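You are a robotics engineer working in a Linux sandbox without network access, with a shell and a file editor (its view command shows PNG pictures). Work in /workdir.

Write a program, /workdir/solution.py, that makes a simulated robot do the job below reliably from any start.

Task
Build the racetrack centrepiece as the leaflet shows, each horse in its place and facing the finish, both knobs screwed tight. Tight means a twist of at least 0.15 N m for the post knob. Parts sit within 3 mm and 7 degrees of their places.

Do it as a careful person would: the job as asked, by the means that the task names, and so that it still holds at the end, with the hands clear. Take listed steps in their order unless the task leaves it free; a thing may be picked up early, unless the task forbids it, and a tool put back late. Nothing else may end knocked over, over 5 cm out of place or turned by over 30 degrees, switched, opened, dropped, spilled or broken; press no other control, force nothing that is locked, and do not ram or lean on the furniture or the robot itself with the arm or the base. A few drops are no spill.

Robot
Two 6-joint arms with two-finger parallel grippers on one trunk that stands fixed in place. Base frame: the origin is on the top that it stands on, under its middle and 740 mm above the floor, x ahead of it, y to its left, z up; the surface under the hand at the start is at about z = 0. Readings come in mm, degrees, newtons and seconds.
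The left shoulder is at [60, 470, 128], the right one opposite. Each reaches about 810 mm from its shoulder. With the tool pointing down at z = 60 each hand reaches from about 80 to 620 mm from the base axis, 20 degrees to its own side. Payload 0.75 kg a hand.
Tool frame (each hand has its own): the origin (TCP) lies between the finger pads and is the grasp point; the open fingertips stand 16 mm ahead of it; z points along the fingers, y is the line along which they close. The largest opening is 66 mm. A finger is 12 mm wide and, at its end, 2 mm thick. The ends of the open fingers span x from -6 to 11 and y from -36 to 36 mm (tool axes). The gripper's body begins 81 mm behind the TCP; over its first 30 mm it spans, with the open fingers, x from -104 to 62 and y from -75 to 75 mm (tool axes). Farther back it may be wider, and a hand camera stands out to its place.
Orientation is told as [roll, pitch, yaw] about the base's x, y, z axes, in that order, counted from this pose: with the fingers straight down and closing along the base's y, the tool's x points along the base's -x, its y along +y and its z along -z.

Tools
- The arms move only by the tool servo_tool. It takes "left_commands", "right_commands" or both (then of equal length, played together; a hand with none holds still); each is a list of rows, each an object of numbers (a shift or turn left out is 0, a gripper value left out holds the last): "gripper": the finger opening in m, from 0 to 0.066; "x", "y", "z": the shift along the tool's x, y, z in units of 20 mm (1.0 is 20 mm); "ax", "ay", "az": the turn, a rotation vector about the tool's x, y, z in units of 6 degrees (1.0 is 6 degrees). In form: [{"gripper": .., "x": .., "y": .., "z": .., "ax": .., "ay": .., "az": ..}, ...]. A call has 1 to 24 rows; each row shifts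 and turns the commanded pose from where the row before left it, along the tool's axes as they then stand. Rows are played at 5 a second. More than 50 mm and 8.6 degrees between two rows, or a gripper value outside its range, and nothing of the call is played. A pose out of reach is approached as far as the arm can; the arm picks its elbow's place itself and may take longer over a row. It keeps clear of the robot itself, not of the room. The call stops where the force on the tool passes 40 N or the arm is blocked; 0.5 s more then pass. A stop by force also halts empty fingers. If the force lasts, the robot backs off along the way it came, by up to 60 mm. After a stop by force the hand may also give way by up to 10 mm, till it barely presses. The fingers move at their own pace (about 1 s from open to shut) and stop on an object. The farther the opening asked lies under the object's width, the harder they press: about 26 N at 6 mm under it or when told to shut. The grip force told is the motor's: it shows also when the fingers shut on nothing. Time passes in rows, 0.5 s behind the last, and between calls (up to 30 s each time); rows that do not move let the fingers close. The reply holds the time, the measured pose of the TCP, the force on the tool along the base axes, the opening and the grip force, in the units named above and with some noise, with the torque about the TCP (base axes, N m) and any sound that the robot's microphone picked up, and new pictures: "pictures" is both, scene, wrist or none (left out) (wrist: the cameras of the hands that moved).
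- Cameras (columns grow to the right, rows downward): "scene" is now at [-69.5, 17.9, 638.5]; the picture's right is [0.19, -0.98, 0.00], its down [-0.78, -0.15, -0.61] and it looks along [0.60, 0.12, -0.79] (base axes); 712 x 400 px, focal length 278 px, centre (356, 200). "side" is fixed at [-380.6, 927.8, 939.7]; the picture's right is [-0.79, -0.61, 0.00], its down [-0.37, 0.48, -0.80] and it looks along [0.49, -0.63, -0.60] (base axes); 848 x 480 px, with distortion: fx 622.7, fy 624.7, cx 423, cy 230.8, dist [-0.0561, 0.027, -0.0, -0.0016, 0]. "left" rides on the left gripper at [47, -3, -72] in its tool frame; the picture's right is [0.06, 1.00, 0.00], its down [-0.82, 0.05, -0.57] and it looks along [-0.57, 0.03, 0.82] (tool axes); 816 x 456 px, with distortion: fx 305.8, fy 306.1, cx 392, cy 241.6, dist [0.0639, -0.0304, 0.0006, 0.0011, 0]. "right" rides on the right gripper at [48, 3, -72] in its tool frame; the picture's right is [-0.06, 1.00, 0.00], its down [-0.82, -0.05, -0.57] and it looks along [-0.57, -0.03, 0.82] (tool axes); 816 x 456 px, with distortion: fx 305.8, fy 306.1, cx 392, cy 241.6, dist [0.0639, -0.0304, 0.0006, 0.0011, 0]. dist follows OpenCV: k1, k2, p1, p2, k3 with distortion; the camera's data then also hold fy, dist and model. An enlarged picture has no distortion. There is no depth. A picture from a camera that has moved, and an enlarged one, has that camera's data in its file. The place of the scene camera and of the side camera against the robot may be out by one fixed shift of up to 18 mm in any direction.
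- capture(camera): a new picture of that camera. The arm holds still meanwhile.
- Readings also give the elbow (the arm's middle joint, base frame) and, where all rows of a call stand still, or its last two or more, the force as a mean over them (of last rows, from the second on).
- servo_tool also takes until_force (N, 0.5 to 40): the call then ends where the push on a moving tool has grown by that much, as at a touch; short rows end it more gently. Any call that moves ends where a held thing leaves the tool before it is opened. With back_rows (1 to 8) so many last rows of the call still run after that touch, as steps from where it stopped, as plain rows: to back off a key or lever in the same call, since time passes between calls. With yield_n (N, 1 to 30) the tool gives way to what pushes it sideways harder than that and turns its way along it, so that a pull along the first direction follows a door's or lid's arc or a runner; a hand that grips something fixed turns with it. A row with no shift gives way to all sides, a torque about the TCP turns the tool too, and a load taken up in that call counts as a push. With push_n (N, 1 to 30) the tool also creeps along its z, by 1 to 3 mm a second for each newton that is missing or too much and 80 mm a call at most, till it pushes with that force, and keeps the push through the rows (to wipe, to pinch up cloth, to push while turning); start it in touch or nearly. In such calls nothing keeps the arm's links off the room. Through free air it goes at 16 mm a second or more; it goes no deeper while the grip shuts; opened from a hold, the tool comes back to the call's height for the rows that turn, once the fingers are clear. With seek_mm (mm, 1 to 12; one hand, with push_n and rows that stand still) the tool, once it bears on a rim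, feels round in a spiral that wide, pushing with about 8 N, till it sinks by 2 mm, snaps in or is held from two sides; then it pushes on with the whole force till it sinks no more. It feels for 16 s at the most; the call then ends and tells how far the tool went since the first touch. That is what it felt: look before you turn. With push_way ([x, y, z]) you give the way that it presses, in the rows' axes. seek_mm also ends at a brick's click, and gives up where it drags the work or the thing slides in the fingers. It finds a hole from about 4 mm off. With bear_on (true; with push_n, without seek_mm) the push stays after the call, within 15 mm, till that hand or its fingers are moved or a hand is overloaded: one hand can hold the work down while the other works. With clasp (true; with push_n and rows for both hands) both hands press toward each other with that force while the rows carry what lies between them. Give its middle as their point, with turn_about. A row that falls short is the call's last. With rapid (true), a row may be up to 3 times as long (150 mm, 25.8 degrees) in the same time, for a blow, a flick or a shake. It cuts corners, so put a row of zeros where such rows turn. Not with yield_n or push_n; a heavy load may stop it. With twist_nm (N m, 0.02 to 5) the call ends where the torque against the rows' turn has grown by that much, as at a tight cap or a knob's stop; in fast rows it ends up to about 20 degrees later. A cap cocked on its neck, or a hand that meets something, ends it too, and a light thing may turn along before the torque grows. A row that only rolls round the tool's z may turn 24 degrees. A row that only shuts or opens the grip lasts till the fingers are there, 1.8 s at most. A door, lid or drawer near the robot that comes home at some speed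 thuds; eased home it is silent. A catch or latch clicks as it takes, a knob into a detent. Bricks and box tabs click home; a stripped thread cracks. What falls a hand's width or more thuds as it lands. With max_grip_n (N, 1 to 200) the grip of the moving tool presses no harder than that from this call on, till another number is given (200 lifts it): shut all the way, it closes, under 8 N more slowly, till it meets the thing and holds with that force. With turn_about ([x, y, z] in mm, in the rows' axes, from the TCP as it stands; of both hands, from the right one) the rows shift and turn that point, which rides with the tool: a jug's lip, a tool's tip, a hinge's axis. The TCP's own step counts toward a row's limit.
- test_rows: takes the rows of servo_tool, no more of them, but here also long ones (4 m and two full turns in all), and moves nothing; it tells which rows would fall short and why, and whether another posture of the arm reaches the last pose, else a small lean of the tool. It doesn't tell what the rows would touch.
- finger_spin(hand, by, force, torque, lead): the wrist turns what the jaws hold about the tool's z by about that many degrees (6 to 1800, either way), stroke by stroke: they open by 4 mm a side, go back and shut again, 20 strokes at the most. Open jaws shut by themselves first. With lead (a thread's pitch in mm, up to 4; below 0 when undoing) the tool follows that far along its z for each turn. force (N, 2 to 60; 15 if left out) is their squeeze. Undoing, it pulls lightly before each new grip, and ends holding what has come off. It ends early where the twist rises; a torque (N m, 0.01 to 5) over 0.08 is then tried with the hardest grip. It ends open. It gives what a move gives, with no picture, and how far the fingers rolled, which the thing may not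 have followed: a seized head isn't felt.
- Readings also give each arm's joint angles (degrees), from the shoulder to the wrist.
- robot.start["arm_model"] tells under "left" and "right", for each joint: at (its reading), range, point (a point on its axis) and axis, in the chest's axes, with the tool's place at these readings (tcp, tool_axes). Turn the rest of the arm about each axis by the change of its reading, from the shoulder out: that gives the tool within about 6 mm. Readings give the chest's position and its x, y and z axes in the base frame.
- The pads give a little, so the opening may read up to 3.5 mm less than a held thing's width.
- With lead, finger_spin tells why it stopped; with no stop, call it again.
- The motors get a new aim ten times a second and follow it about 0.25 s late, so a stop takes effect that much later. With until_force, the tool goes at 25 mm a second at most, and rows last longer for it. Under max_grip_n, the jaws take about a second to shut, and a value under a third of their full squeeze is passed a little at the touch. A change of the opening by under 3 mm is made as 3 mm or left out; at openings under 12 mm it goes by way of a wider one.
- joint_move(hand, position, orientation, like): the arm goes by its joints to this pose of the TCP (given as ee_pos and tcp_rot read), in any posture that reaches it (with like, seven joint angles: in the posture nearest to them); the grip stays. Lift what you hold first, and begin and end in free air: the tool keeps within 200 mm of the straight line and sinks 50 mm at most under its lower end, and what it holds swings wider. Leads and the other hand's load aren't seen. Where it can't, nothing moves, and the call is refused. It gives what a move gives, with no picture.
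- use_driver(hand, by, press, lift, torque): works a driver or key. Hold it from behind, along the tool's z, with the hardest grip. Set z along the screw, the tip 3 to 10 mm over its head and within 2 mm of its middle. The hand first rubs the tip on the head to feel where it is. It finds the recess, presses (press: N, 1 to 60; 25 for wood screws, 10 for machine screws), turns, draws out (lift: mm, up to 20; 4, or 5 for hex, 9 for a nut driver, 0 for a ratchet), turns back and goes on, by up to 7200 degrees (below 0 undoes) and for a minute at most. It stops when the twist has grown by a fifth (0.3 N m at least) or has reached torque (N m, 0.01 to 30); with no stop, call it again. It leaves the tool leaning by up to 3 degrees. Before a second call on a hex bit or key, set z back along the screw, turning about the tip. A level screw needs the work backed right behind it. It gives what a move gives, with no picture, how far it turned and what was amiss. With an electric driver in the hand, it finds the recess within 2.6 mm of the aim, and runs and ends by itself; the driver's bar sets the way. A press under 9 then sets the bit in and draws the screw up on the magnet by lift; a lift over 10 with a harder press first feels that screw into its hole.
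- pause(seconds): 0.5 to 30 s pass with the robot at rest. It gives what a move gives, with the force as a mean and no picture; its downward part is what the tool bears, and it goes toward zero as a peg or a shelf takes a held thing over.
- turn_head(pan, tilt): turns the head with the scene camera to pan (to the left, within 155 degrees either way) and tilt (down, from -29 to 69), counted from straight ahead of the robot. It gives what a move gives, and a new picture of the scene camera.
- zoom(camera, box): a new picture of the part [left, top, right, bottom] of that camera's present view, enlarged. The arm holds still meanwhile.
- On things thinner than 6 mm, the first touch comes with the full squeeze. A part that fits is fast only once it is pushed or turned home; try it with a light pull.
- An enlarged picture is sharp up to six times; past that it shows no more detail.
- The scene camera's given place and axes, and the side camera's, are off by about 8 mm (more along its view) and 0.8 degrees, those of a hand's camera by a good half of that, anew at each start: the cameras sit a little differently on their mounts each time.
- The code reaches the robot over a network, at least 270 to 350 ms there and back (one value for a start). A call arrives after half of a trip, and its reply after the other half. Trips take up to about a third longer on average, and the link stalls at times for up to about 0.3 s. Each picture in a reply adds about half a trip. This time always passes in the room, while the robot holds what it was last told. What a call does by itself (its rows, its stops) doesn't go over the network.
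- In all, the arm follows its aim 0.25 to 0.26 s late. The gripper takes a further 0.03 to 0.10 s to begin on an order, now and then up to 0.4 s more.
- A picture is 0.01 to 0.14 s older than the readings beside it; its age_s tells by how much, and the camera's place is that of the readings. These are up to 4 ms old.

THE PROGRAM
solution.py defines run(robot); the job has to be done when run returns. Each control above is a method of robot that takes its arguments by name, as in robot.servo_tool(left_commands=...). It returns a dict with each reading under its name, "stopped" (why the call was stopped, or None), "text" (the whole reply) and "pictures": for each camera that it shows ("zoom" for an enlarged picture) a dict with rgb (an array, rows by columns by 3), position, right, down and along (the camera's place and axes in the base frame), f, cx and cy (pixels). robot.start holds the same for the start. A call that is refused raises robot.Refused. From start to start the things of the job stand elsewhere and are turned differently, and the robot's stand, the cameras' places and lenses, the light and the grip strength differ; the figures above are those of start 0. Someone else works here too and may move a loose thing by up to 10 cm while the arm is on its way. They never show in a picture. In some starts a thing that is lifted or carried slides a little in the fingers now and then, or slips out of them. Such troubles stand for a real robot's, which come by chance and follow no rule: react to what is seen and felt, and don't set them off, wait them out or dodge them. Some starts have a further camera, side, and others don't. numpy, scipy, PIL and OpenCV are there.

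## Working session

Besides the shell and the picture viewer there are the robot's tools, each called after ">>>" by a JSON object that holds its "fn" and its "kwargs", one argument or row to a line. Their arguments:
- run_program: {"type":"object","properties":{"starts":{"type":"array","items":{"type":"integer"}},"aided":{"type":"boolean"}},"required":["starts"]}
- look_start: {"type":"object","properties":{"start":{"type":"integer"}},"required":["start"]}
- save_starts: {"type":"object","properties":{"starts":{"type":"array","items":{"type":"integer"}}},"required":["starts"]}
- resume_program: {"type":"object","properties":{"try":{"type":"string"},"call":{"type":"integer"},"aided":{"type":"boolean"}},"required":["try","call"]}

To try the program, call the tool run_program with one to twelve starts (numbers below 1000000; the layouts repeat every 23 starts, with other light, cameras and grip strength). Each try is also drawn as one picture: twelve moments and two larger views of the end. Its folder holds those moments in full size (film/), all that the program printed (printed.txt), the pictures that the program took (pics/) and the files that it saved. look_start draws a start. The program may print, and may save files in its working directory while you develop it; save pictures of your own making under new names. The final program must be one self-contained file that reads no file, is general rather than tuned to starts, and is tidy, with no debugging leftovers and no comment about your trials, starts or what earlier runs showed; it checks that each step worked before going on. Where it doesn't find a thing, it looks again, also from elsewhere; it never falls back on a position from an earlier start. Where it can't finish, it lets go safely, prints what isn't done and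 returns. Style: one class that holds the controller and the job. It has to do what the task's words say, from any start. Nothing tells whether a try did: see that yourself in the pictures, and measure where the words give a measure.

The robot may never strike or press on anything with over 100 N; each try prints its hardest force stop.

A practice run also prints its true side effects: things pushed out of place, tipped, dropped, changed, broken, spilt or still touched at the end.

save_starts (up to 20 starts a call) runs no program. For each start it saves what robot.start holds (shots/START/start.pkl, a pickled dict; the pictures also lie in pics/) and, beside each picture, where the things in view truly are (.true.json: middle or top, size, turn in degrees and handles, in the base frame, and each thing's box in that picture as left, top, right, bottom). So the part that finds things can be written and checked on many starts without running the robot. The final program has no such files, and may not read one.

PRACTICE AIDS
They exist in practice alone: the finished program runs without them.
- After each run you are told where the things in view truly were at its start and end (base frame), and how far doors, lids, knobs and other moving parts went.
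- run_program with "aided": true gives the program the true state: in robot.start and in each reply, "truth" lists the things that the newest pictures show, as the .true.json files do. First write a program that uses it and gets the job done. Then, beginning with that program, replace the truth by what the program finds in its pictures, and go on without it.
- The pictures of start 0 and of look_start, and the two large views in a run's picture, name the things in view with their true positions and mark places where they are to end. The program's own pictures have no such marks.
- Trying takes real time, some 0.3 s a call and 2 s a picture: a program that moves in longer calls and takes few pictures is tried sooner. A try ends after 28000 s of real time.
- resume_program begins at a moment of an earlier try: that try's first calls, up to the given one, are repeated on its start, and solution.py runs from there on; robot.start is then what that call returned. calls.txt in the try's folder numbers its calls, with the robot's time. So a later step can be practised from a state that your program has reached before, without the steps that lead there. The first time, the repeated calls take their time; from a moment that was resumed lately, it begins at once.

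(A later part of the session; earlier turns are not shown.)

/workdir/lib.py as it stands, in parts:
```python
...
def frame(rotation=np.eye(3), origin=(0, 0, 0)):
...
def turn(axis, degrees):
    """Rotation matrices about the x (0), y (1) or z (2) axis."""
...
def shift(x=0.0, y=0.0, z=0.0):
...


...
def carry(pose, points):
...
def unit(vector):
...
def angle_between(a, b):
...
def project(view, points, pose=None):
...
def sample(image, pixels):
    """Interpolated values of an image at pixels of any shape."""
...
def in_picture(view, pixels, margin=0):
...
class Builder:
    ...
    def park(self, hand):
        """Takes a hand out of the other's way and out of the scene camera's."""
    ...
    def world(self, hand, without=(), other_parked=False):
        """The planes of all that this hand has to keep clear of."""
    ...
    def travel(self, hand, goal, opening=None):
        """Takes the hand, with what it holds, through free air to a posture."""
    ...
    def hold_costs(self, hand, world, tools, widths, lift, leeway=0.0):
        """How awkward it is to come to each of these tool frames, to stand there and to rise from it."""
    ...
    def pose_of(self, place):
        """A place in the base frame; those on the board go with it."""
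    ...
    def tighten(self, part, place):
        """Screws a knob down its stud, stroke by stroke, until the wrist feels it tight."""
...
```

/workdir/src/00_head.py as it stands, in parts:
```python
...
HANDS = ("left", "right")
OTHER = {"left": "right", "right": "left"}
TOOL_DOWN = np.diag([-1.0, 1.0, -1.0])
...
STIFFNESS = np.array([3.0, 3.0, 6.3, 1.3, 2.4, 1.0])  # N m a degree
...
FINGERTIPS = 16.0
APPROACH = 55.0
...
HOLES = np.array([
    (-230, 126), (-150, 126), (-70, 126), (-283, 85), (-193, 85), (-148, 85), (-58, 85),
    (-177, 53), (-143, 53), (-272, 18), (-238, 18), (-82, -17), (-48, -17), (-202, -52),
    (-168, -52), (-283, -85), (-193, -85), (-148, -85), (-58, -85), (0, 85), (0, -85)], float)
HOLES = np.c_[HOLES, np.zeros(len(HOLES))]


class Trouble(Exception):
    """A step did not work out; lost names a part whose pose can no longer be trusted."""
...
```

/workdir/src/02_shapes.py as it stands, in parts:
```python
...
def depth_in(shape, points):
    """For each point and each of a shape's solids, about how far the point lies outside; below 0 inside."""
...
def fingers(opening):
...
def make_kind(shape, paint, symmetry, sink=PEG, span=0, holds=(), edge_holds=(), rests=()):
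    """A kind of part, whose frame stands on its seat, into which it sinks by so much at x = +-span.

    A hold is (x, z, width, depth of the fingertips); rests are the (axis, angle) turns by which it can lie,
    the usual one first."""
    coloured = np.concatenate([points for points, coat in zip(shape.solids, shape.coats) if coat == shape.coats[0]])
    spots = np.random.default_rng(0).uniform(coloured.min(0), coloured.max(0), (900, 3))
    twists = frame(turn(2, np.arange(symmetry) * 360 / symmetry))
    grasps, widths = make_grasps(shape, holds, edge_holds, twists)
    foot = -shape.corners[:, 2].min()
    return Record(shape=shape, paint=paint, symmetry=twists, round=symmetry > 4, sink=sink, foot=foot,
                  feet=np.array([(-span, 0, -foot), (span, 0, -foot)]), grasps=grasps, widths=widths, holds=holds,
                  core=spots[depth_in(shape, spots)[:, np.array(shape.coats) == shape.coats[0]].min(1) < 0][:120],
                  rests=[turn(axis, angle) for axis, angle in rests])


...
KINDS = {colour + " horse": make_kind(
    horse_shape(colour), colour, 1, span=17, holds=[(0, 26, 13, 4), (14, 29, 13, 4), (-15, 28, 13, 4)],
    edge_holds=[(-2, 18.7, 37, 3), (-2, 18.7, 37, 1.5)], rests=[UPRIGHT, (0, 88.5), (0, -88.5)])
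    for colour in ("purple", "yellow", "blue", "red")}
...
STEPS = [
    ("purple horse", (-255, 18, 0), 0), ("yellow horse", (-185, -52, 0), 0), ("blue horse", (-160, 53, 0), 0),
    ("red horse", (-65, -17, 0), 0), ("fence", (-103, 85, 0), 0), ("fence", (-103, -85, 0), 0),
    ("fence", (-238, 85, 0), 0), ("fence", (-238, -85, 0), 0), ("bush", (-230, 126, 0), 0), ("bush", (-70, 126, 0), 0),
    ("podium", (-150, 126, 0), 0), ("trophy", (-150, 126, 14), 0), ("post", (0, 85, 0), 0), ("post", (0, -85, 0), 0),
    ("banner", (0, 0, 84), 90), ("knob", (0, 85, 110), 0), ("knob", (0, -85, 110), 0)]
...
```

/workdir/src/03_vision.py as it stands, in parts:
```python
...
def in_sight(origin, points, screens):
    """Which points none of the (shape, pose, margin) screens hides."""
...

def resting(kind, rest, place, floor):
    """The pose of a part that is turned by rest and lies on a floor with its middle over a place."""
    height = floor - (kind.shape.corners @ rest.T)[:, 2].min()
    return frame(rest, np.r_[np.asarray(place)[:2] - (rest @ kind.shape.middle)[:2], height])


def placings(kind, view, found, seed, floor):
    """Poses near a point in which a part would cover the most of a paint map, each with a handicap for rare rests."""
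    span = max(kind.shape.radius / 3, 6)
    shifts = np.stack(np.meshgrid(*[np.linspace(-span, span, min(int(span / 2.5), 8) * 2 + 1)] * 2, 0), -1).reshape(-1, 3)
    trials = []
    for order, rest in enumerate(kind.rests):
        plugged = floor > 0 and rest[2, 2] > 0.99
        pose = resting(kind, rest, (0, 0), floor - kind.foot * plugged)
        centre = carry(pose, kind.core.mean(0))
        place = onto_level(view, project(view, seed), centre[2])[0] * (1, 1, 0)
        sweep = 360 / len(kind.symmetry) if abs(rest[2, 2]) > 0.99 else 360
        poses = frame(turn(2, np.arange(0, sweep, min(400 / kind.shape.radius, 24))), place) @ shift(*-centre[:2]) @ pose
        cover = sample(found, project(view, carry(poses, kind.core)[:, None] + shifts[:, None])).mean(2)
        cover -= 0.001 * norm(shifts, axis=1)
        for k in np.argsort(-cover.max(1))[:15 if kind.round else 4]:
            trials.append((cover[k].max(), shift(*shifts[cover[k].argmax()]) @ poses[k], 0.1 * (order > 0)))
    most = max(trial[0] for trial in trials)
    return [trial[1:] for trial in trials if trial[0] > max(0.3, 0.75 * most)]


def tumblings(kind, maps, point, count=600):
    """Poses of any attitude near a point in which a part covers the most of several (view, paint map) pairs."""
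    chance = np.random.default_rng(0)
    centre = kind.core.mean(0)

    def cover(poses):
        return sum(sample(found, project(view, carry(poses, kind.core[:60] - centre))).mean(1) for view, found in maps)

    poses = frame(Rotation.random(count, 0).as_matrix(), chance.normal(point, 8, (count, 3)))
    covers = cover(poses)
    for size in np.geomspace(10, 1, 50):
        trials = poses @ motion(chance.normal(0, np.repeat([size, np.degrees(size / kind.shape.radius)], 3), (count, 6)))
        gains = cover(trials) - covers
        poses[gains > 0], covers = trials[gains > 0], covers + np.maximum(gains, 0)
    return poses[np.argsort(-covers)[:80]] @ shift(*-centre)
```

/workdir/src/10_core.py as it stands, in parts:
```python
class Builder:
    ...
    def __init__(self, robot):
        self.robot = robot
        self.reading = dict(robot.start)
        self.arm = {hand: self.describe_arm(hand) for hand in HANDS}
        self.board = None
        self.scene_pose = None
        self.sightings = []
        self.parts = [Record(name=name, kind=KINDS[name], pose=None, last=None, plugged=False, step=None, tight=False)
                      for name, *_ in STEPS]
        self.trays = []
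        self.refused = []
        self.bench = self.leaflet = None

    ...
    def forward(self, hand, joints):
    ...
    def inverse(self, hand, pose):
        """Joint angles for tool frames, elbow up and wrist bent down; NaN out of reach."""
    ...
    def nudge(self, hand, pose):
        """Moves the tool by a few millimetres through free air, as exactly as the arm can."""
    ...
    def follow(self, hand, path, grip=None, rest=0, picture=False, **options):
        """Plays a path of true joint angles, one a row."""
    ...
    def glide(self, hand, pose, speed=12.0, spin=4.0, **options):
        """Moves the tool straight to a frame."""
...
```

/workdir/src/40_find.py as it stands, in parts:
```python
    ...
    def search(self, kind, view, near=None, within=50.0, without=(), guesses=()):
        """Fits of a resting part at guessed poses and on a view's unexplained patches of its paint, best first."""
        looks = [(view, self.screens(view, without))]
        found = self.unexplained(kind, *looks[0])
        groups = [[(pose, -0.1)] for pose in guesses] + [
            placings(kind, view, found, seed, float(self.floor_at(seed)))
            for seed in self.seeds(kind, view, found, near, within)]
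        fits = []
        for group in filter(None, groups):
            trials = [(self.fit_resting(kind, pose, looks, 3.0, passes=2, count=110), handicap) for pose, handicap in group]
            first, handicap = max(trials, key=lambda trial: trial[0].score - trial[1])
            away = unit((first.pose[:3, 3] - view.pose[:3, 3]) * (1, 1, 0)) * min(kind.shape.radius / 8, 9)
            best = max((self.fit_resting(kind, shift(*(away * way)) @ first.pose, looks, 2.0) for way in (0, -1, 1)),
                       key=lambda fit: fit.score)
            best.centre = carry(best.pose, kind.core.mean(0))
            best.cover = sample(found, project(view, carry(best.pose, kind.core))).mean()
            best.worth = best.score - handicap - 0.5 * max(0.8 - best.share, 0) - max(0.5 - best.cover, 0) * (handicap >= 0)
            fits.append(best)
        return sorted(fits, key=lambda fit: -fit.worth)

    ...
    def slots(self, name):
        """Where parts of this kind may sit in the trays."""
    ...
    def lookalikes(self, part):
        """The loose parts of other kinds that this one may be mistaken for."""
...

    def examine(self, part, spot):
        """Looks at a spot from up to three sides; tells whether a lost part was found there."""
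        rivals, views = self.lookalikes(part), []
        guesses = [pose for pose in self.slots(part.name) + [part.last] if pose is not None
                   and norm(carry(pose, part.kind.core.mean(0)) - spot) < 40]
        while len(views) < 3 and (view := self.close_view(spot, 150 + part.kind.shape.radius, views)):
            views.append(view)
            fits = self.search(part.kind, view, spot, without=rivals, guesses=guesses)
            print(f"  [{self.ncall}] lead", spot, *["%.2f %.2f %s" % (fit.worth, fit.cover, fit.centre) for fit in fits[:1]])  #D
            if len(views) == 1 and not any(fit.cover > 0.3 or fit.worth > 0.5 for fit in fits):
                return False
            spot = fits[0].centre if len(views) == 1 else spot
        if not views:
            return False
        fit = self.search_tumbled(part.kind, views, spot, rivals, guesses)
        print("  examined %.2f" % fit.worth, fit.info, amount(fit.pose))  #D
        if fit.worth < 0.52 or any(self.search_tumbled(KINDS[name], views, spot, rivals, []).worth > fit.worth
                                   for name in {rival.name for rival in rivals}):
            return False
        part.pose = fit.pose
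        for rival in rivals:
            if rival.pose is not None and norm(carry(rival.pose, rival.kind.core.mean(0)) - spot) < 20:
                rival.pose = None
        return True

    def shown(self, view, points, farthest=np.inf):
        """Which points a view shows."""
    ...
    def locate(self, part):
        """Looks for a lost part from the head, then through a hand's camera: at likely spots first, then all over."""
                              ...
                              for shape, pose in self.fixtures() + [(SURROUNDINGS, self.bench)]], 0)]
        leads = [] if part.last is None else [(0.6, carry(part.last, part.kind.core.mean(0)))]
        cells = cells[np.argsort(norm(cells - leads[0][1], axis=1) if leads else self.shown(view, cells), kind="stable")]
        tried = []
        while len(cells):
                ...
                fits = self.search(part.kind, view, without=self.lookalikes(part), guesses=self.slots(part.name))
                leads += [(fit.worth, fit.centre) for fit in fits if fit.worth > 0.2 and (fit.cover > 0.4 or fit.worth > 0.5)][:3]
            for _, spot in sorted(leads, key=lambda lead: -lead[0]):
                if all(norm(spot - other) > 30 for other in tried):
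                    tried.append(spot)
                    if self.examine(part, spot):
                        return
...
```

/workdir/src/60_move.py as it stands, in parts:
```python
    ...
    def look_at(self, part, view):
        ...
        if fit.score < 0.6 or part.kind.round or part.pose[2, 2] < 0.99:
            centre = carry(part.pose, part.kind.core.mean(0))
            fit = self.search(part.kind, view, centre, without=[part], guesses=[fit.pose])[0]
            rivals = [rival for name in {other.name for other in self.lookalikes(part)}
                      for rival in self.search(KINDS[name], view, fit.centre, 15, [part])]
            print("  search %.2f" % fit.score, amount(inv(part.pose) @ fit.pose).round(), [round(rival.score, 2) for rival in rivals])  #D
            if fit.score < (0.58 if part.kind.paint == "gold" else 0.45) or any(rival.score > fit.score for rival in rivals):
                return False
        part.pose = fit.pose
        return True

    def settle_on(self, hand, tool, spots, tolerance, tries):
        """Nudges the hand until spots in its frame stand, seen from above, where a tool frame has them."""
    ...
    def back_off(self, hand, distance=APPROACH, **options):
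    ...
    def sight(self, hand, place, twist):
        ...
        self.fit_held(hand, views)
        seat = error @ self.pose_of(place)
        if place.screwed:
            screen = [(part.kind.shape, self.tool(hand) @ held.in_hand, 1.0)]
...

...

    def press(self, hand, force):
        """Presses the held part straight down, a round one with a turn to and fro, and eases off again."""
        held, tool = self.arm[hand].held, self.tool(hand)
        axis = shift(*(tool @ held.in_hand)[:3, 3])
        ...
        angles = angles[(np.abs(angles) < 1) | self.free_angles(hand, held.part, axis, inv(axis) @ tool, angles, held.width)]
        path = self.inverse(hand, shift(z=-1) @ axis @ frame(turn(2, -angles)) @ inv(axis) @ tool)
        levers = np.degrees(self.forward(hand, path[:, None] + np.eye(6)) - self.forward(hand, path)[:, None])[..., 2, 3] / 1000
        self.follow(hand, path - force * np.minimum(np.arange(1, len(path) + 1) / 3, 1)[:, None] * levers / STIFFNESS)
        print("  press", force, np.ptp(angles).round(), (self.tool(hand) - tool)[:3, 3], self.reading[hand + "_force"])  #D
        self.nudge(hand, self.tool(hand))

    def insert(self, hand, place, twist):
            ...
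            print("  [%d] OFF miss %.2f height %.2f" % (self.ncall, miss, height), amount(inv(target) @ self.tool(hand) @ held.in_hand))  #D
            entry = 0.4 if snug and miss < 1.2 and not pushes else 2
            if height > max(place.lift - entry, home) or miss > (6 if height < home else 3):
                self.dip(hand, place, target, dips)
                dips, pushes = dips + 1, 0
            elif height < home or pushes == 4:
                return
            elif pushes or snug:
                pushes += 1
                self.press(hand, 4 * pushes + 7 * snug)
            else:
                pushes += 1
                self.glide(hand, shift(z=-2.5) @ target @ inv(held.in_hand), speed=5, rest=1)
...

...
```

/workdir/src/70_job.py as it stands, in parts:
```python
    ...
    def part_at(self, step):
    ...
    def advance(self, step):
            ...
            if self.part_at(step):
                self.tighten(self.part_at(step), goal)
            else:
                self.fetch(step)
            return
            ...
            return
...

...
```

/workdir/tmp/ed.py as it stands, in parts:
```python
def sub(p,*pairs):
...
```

```bash
cd /workdir && cat > tmp/e1.py <<'EOF'
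from ed import *
sub('src/00_head.py',('''HOLES = np.c_[HOLES, np.zeros(len(HOLES))]
''','''HOLES = np.c_[HOLES, np.zeros(len(HOLES))]
# Where the thick upright strokes of the word FINISH stand along the banner.
STEMS = np.array([-40.5, -24.3, 5.5, 29.7, 40.5])
'''))
sub('src/03_vision.py',('''def resting(kind, rest, place, floor):''','''def right_way_up(pose, looks):
    """The banner's pose, turned over if its lettering reads upside down in the (view, screens) looks."""
    x = np.arange(-46, 46.1, 0.5)
    letters = np.stack(np.broadcast_arrays(x, -9, np.arange(7, 20, 2)[:, None]), -1)
    vote = 0.0
    for (view, screens), face in product(looks, pose @ KINDS["banner"].symmetry):
        points = carry(face, letters)
        seen = in_picture(view, project(view, points[3])) & in_sight(view.pose[:3, 3], points[3], screens)
        if unit(face[:3, 3] - view.pose[:3, 3]) @ face[:3, 1] > 0.2 and seen.mean() > 0.5:
            ink = sample(view.rgb, project(view, points))[:, seen, 1].mean(0)
            for way in (1, -1):
                strokes = np.abs(x[seen, None] - way * STEMS - np.arange(-3, 3.1, 0.5)[:, None, None]).min(2) < 1.9
                vote += way * np.corrcoef(ink, strokes)[0, 1:].max()
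    return pose @ frame(turn(0, 180), (0, 0, 26)) if vote < -0.15 else pose


def resting(kind, rest, place, floor):'''))
sub('src/10_core.py',('''        self.parts = [Record(name=name, kind=KINDS[name], pose=None, last=None, plugged=False, step=None, tight=False)
                      for name, *_ in STEPS]''','''        self.parts = [Record(name=name, kind=KINDS[name], pose=None, last=None, examined=False, plugged=False,
                             step=None, tight=False) for name, *_ in STEPS]'''))
sub('src/40_find.py',
('''    def examine(self, part, spot):
        """Looks at a spot from up to three sides; tells whether a lost part was found there."""
        rivals, views = self.lookalikes(part), []
        guesses = [pose for pose in self.slots(part.name) + [part.last] if pose is not None
                   and norm(carry(pose, part.kind.core.mean(0)) - spot) < 40]
''','''    def examine(self, part, lead):
        """Looks from up to three sides at a pose that a lost part may have; tells whether it was found near there."""
        rivals, views, spot = self.lookalikes(part), [], carry(lead, part.kind.centre)
        guesses = [pose for pose in self.slots(part.name) + [lead] if norm(carry(pose, part.kind.centre) - spot) < 40]
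'''),
('''        part.pose = fit.pose
        for rival in rivals:
            if rival.pose is not None and norm(carry(rival.pose, rival.kind.core.mean(0)) - spot) < 20:
''','''        looks = [(view, self.screens(view)) for view in views]
        part.pose, part.examined = right_way_up(fit.pose, looks) if part.name == "banner" else fit.pose, True
        for rival in rivals:
            if rival.pose is not None and norm(carry(rival.pose, rival.kind.centre) - spot) < 20:
'''),
('''        leads = [] if part.last is None else [(0.6, carry(part.last, part.kind.core.mean(0)))]
        cells = cells[np.argsort(norm(cells - leads[0][1], axis=1) if leads else self.shown(view, cells), kind="stable")]
''','''        leads = [] if part.last is None else [(0.6, part.last)]
        cells = cells[np.argsort(norm(cells - part.last[:3, 3], axis=1) if leads else self.shown(view, cells), kind="stable")]
'''),
('''leads += [(fit.worth, fit.centre) for''','''leads += [(fit.worth, fit.pose) for'''),
('''            for _, spot in sorted(leads, key=lambda lead: -lead[0]):
''','''            for _, lead in sorted(leads, key=lambda lead: -lead[0]):
                spot = carry(lead, part.kind.centre)
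'''),
('''self.examine(part, spot)''','''self.examine(part, lead)'''),
('''carry(best.pose, kind.core.mean(0))''','''carry(best.pose, kind.centre)'''))
sub('src/03_vision.py',('carry(pose, kind.core.mean(0))','carry(pose, kind.centre)'),('''    centre = kind.core.mean(0)

''','''
'''),('kind.core[:60] - centre','kind.core[:60] - kind.centre'),('@ shift(*-centre)\n','@ shift(*-kind.centre)\n'))
sub('src/02_shapes.py',('''    return Record(shape=shape, paint=paint, symmetry=twists,''','''    core = spots[depth_in(shape, spots)[:, np.array(shape.coats) == shape.coats[0]].min(1) < 0][:120]
    return Record(shape=shape, paint=paint, symmetry=twists,'''),
('''                  core=spots[depth_in(shape, spots)[:, np.array(shape.coats) == shape.coats[0]].min(1) < 0][:120],
                  rests=''','''                  core=core, centre=core.mean(0), rests='''))
sub('src/60_move.py',
('''            centre = carry(part.pose, part.kind.core.mean(0))
            fit = self.search(part.kind, view, centre, without=[part], guesses=[fit.pose])[0]
            rivals = [rival for name in {other.name for other in self.lookalikes(part)}
''','''            fit = self.search(part.kind, view, carry(part.pose, part.kind.centre), without=[part], guesses=[fit.pose])[0]
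            rivals = [rival for name in {other.name for other in self.lookalikes(part) if not part.examined}
'''),
('''            if fit.score < (0.58 if part.kind.paint == "gold" else 0.45) or any(rival.score > fit.score for rival in rivals):
''','''            least = 0.58 if part.kind.paint == "gold" and not part.examined else 0.45
            if fit.score < least or any(rival.score > fit.score for rival in rivals):
'''),
('''        seat = error @ self.pose_of(place)
''','''        if part.name == "banner":
            pose = self.tool(hand) @ held.in_hand
            if (turned := right_way_up(pose, [(view, self.screens(view)) for view in views])) is not pose:
                held.in_hand = inv(self.tool(hand)) @ turned
                raise Trouble("the banner is upside down")
        seat = error @ self.pose_of(place)
'''),
('''    def press(self, hand, force):
        """Presses the held part straight down, a round one with a turn to and fro, and eases off again."""
''','''    def bear_down(self, hand, tools, force):
        """Presses straight down while the tool goes through these frames, and eases off again."""
        path = self.inverse(hand, shift(z=-1) @ tools)
        levers = np.degrees(self.forward(hand, path[:, None] + np.eye(6)) - self.forward(hand, path)[:, None])[..., 2, 3] / 1000
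        self.follow(hand, path - force * np.minimum(np.arange(1, len(path) + 1) / 3, 1)[:, None] * levers / STIFFNESS)
        print("  press", force, len(tools), (self.tool(hand) - tools[0])[:3, 3], self.reading[hand + "_force"])  #D
        self.nudge(hand, self.tool(hand))

    def press(self, hand, force):
        """Presses the held part home, a round one with a turn to and fro."""
'''),
('''        path = self.inverse(hand, shift(z=-1) @ axis @ frame(turn(2, -angles)) @ inv(axis) @ tool)
        levers = np.degrees(self.forward(hand, path[:, None] + np.eye(6)) - self.forward(hand, path)[:, None])[..., 2, 3] / 1000
        self.follow(hand, path - force * np.minimum(np.arange(1, len(path) + 1) / 3, 1)[:, None] * levers / STIFFNESS)
        print("  press", force, np.ptp(angles).round(), (self.tool(hand) - tool)[:3, 3], self.reading[hand + "_force"])  #D
        self.nudge(hand, self.tool(hand))
''','''        self.bear_down(hand, axis @ frame(turn(2, -angles)) @ inv(axis) @ tool, force)

    def tamp(self, part):
        """Presses on the middle of a part's top with shut fingers."""
        top = part.pose @ shift(z=part.kind.shape.corners[:, 2].max())
        attitudes = turn(2, np.arange(0, 360, 90))[:, None] @ turn(1, (0, -12, 12)) @ TOOL_DOWN
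        tools = top @ frame(attitudes.reshape(-1, 3, 3)) @ shift(z=-FINGERTIPS)
        costs = np.array([self.hold_costs(hand, self.world(hand, [part], other_parked=True), tools, np.zeros(len(tools)), 0)
                          for hand in HANDS])
        if np.isinf(costs.min()):
            raise Trouble(f"no hand can press on the {part.name}")
        side, choice = np.unravel_index(costs.argmin(), costs.shape)
        hand, tool = HANDS[side], tools[choice]
        self.park(OTHER[hand])
        self.travel(hand, self.inverse(hand, tool @ shift(z=-APPROACH)), 0)
        self.glide(hand, shift(z=4) @ tool)
        self.settle_on(hand, shift(z=4) @ tool, [(0, 0, FINGERTIPS)], 1.5, 2)
        self.glide(hand, shift(z=-1) @ tool, speed=4, rest=1)
        self.bear_down(hand, np.array([tool] * 5), 8)
        self.back_off(hand, rest=1)
'''),
('''            entry = 0.4 if snug and miss < 1.2 and not pushes else 2
''','''            askew = snug and angle_between((self.tool(hand) @ held.in_hand)[:3, 2], target[:3, 2]) > 4
            entry = 0.4 if snug and miss < 1.2 and not pushes else 2
'''),
('''            elif height < home or pushes == 4:
''','''            elif height < home and not askew or pushes == 4:
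'''),
('''                pushes += 1
                self.press(''','''                pushes += 1
                if askew:
                    self.nudge(hand, shift(z=height) @ target @ inv(held.in_hand))
                self.press('''))
sub('src/70_job.py',('''                self.tighten(self.part_at(step), goal)
''','''                self.tighten(self.part_at(step), goal)
                self.tamp(next(part for part in self.parts if part.name == "banner"))
'''))
EOF
python3 tmp/e1.py; grep -n "core.mean" src/*.py; ./mkx.sh e9
```

```text
src/02_shapes.py:166:                  core=core, centre=core.mean(0), rests=[turn(axis, angle) for axis, angle in rests])
```

```bash
cd /workdir && wc -l src/*.py dev.py && cat mk.sh mkx.sh && cat exp/e9.py exp/e14.py
```

```text
    66 src/00_head.py
   137 src/01_geom.py
   262 src/02_shapes.py
   261 src/03_vision.py
   254 src/10_core.py
   184 src/20_calib.py
   144 src/30_plan.py
   224 src/40_find.py
   162 src/50_hold.py
   342 src/60_move.py
    91 src/65_screw.py
   132 src/70_job.py
     4 src/99_run.py
    62 dev.py
  2325 total
#!/bin/bash
cd /workdir
cat $(ls src/*.py | grep -v 99_) > lib.py
if [ -z "$1" ]; then cat src/*.py | grep -v '#D$' > solution.py; else cat lib.py dev.py $1 > solution.py; fi
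python3 -m py_compile solution.py
#!/bin/bash
cd /workdir; cat exp/common.py exp/$1.py > tmp/e.py; ./mk.sh tmp/e.py
START=int(os.getcwd().split('start')[-1])
def main(b):
    if 'RESUME' not in globals():
        b.prepare()
        print('board',amount(b.board),len(b.sightings))
        b.checkpoint('survey'); print([p.name for p in b.parts if p.pose is None])
    b.build(); b.withdraw()
    print('left',[s[0] for s in b.unfinished()],'t',b.reading['t'],file=OUT)
START=int(os.getcwd().split('start')[-1])
WRIG=[0,20,20] if START%2 else [20,20,20]
Dev.unfinished=lambda s:[x for x in Builder.unfinished(s) if x in STEPS[12:]]
MOST_MISHAPS=4
def main(b):
    b.prepare(); b.checkpoint('survey'); print([p.name for p in b.parts if p.pose is None])
    b.build(); b.withdraw()
    print('left',[s[0] for s in b.unfinished()],'t',b.reading['t'],file=OUT)
```

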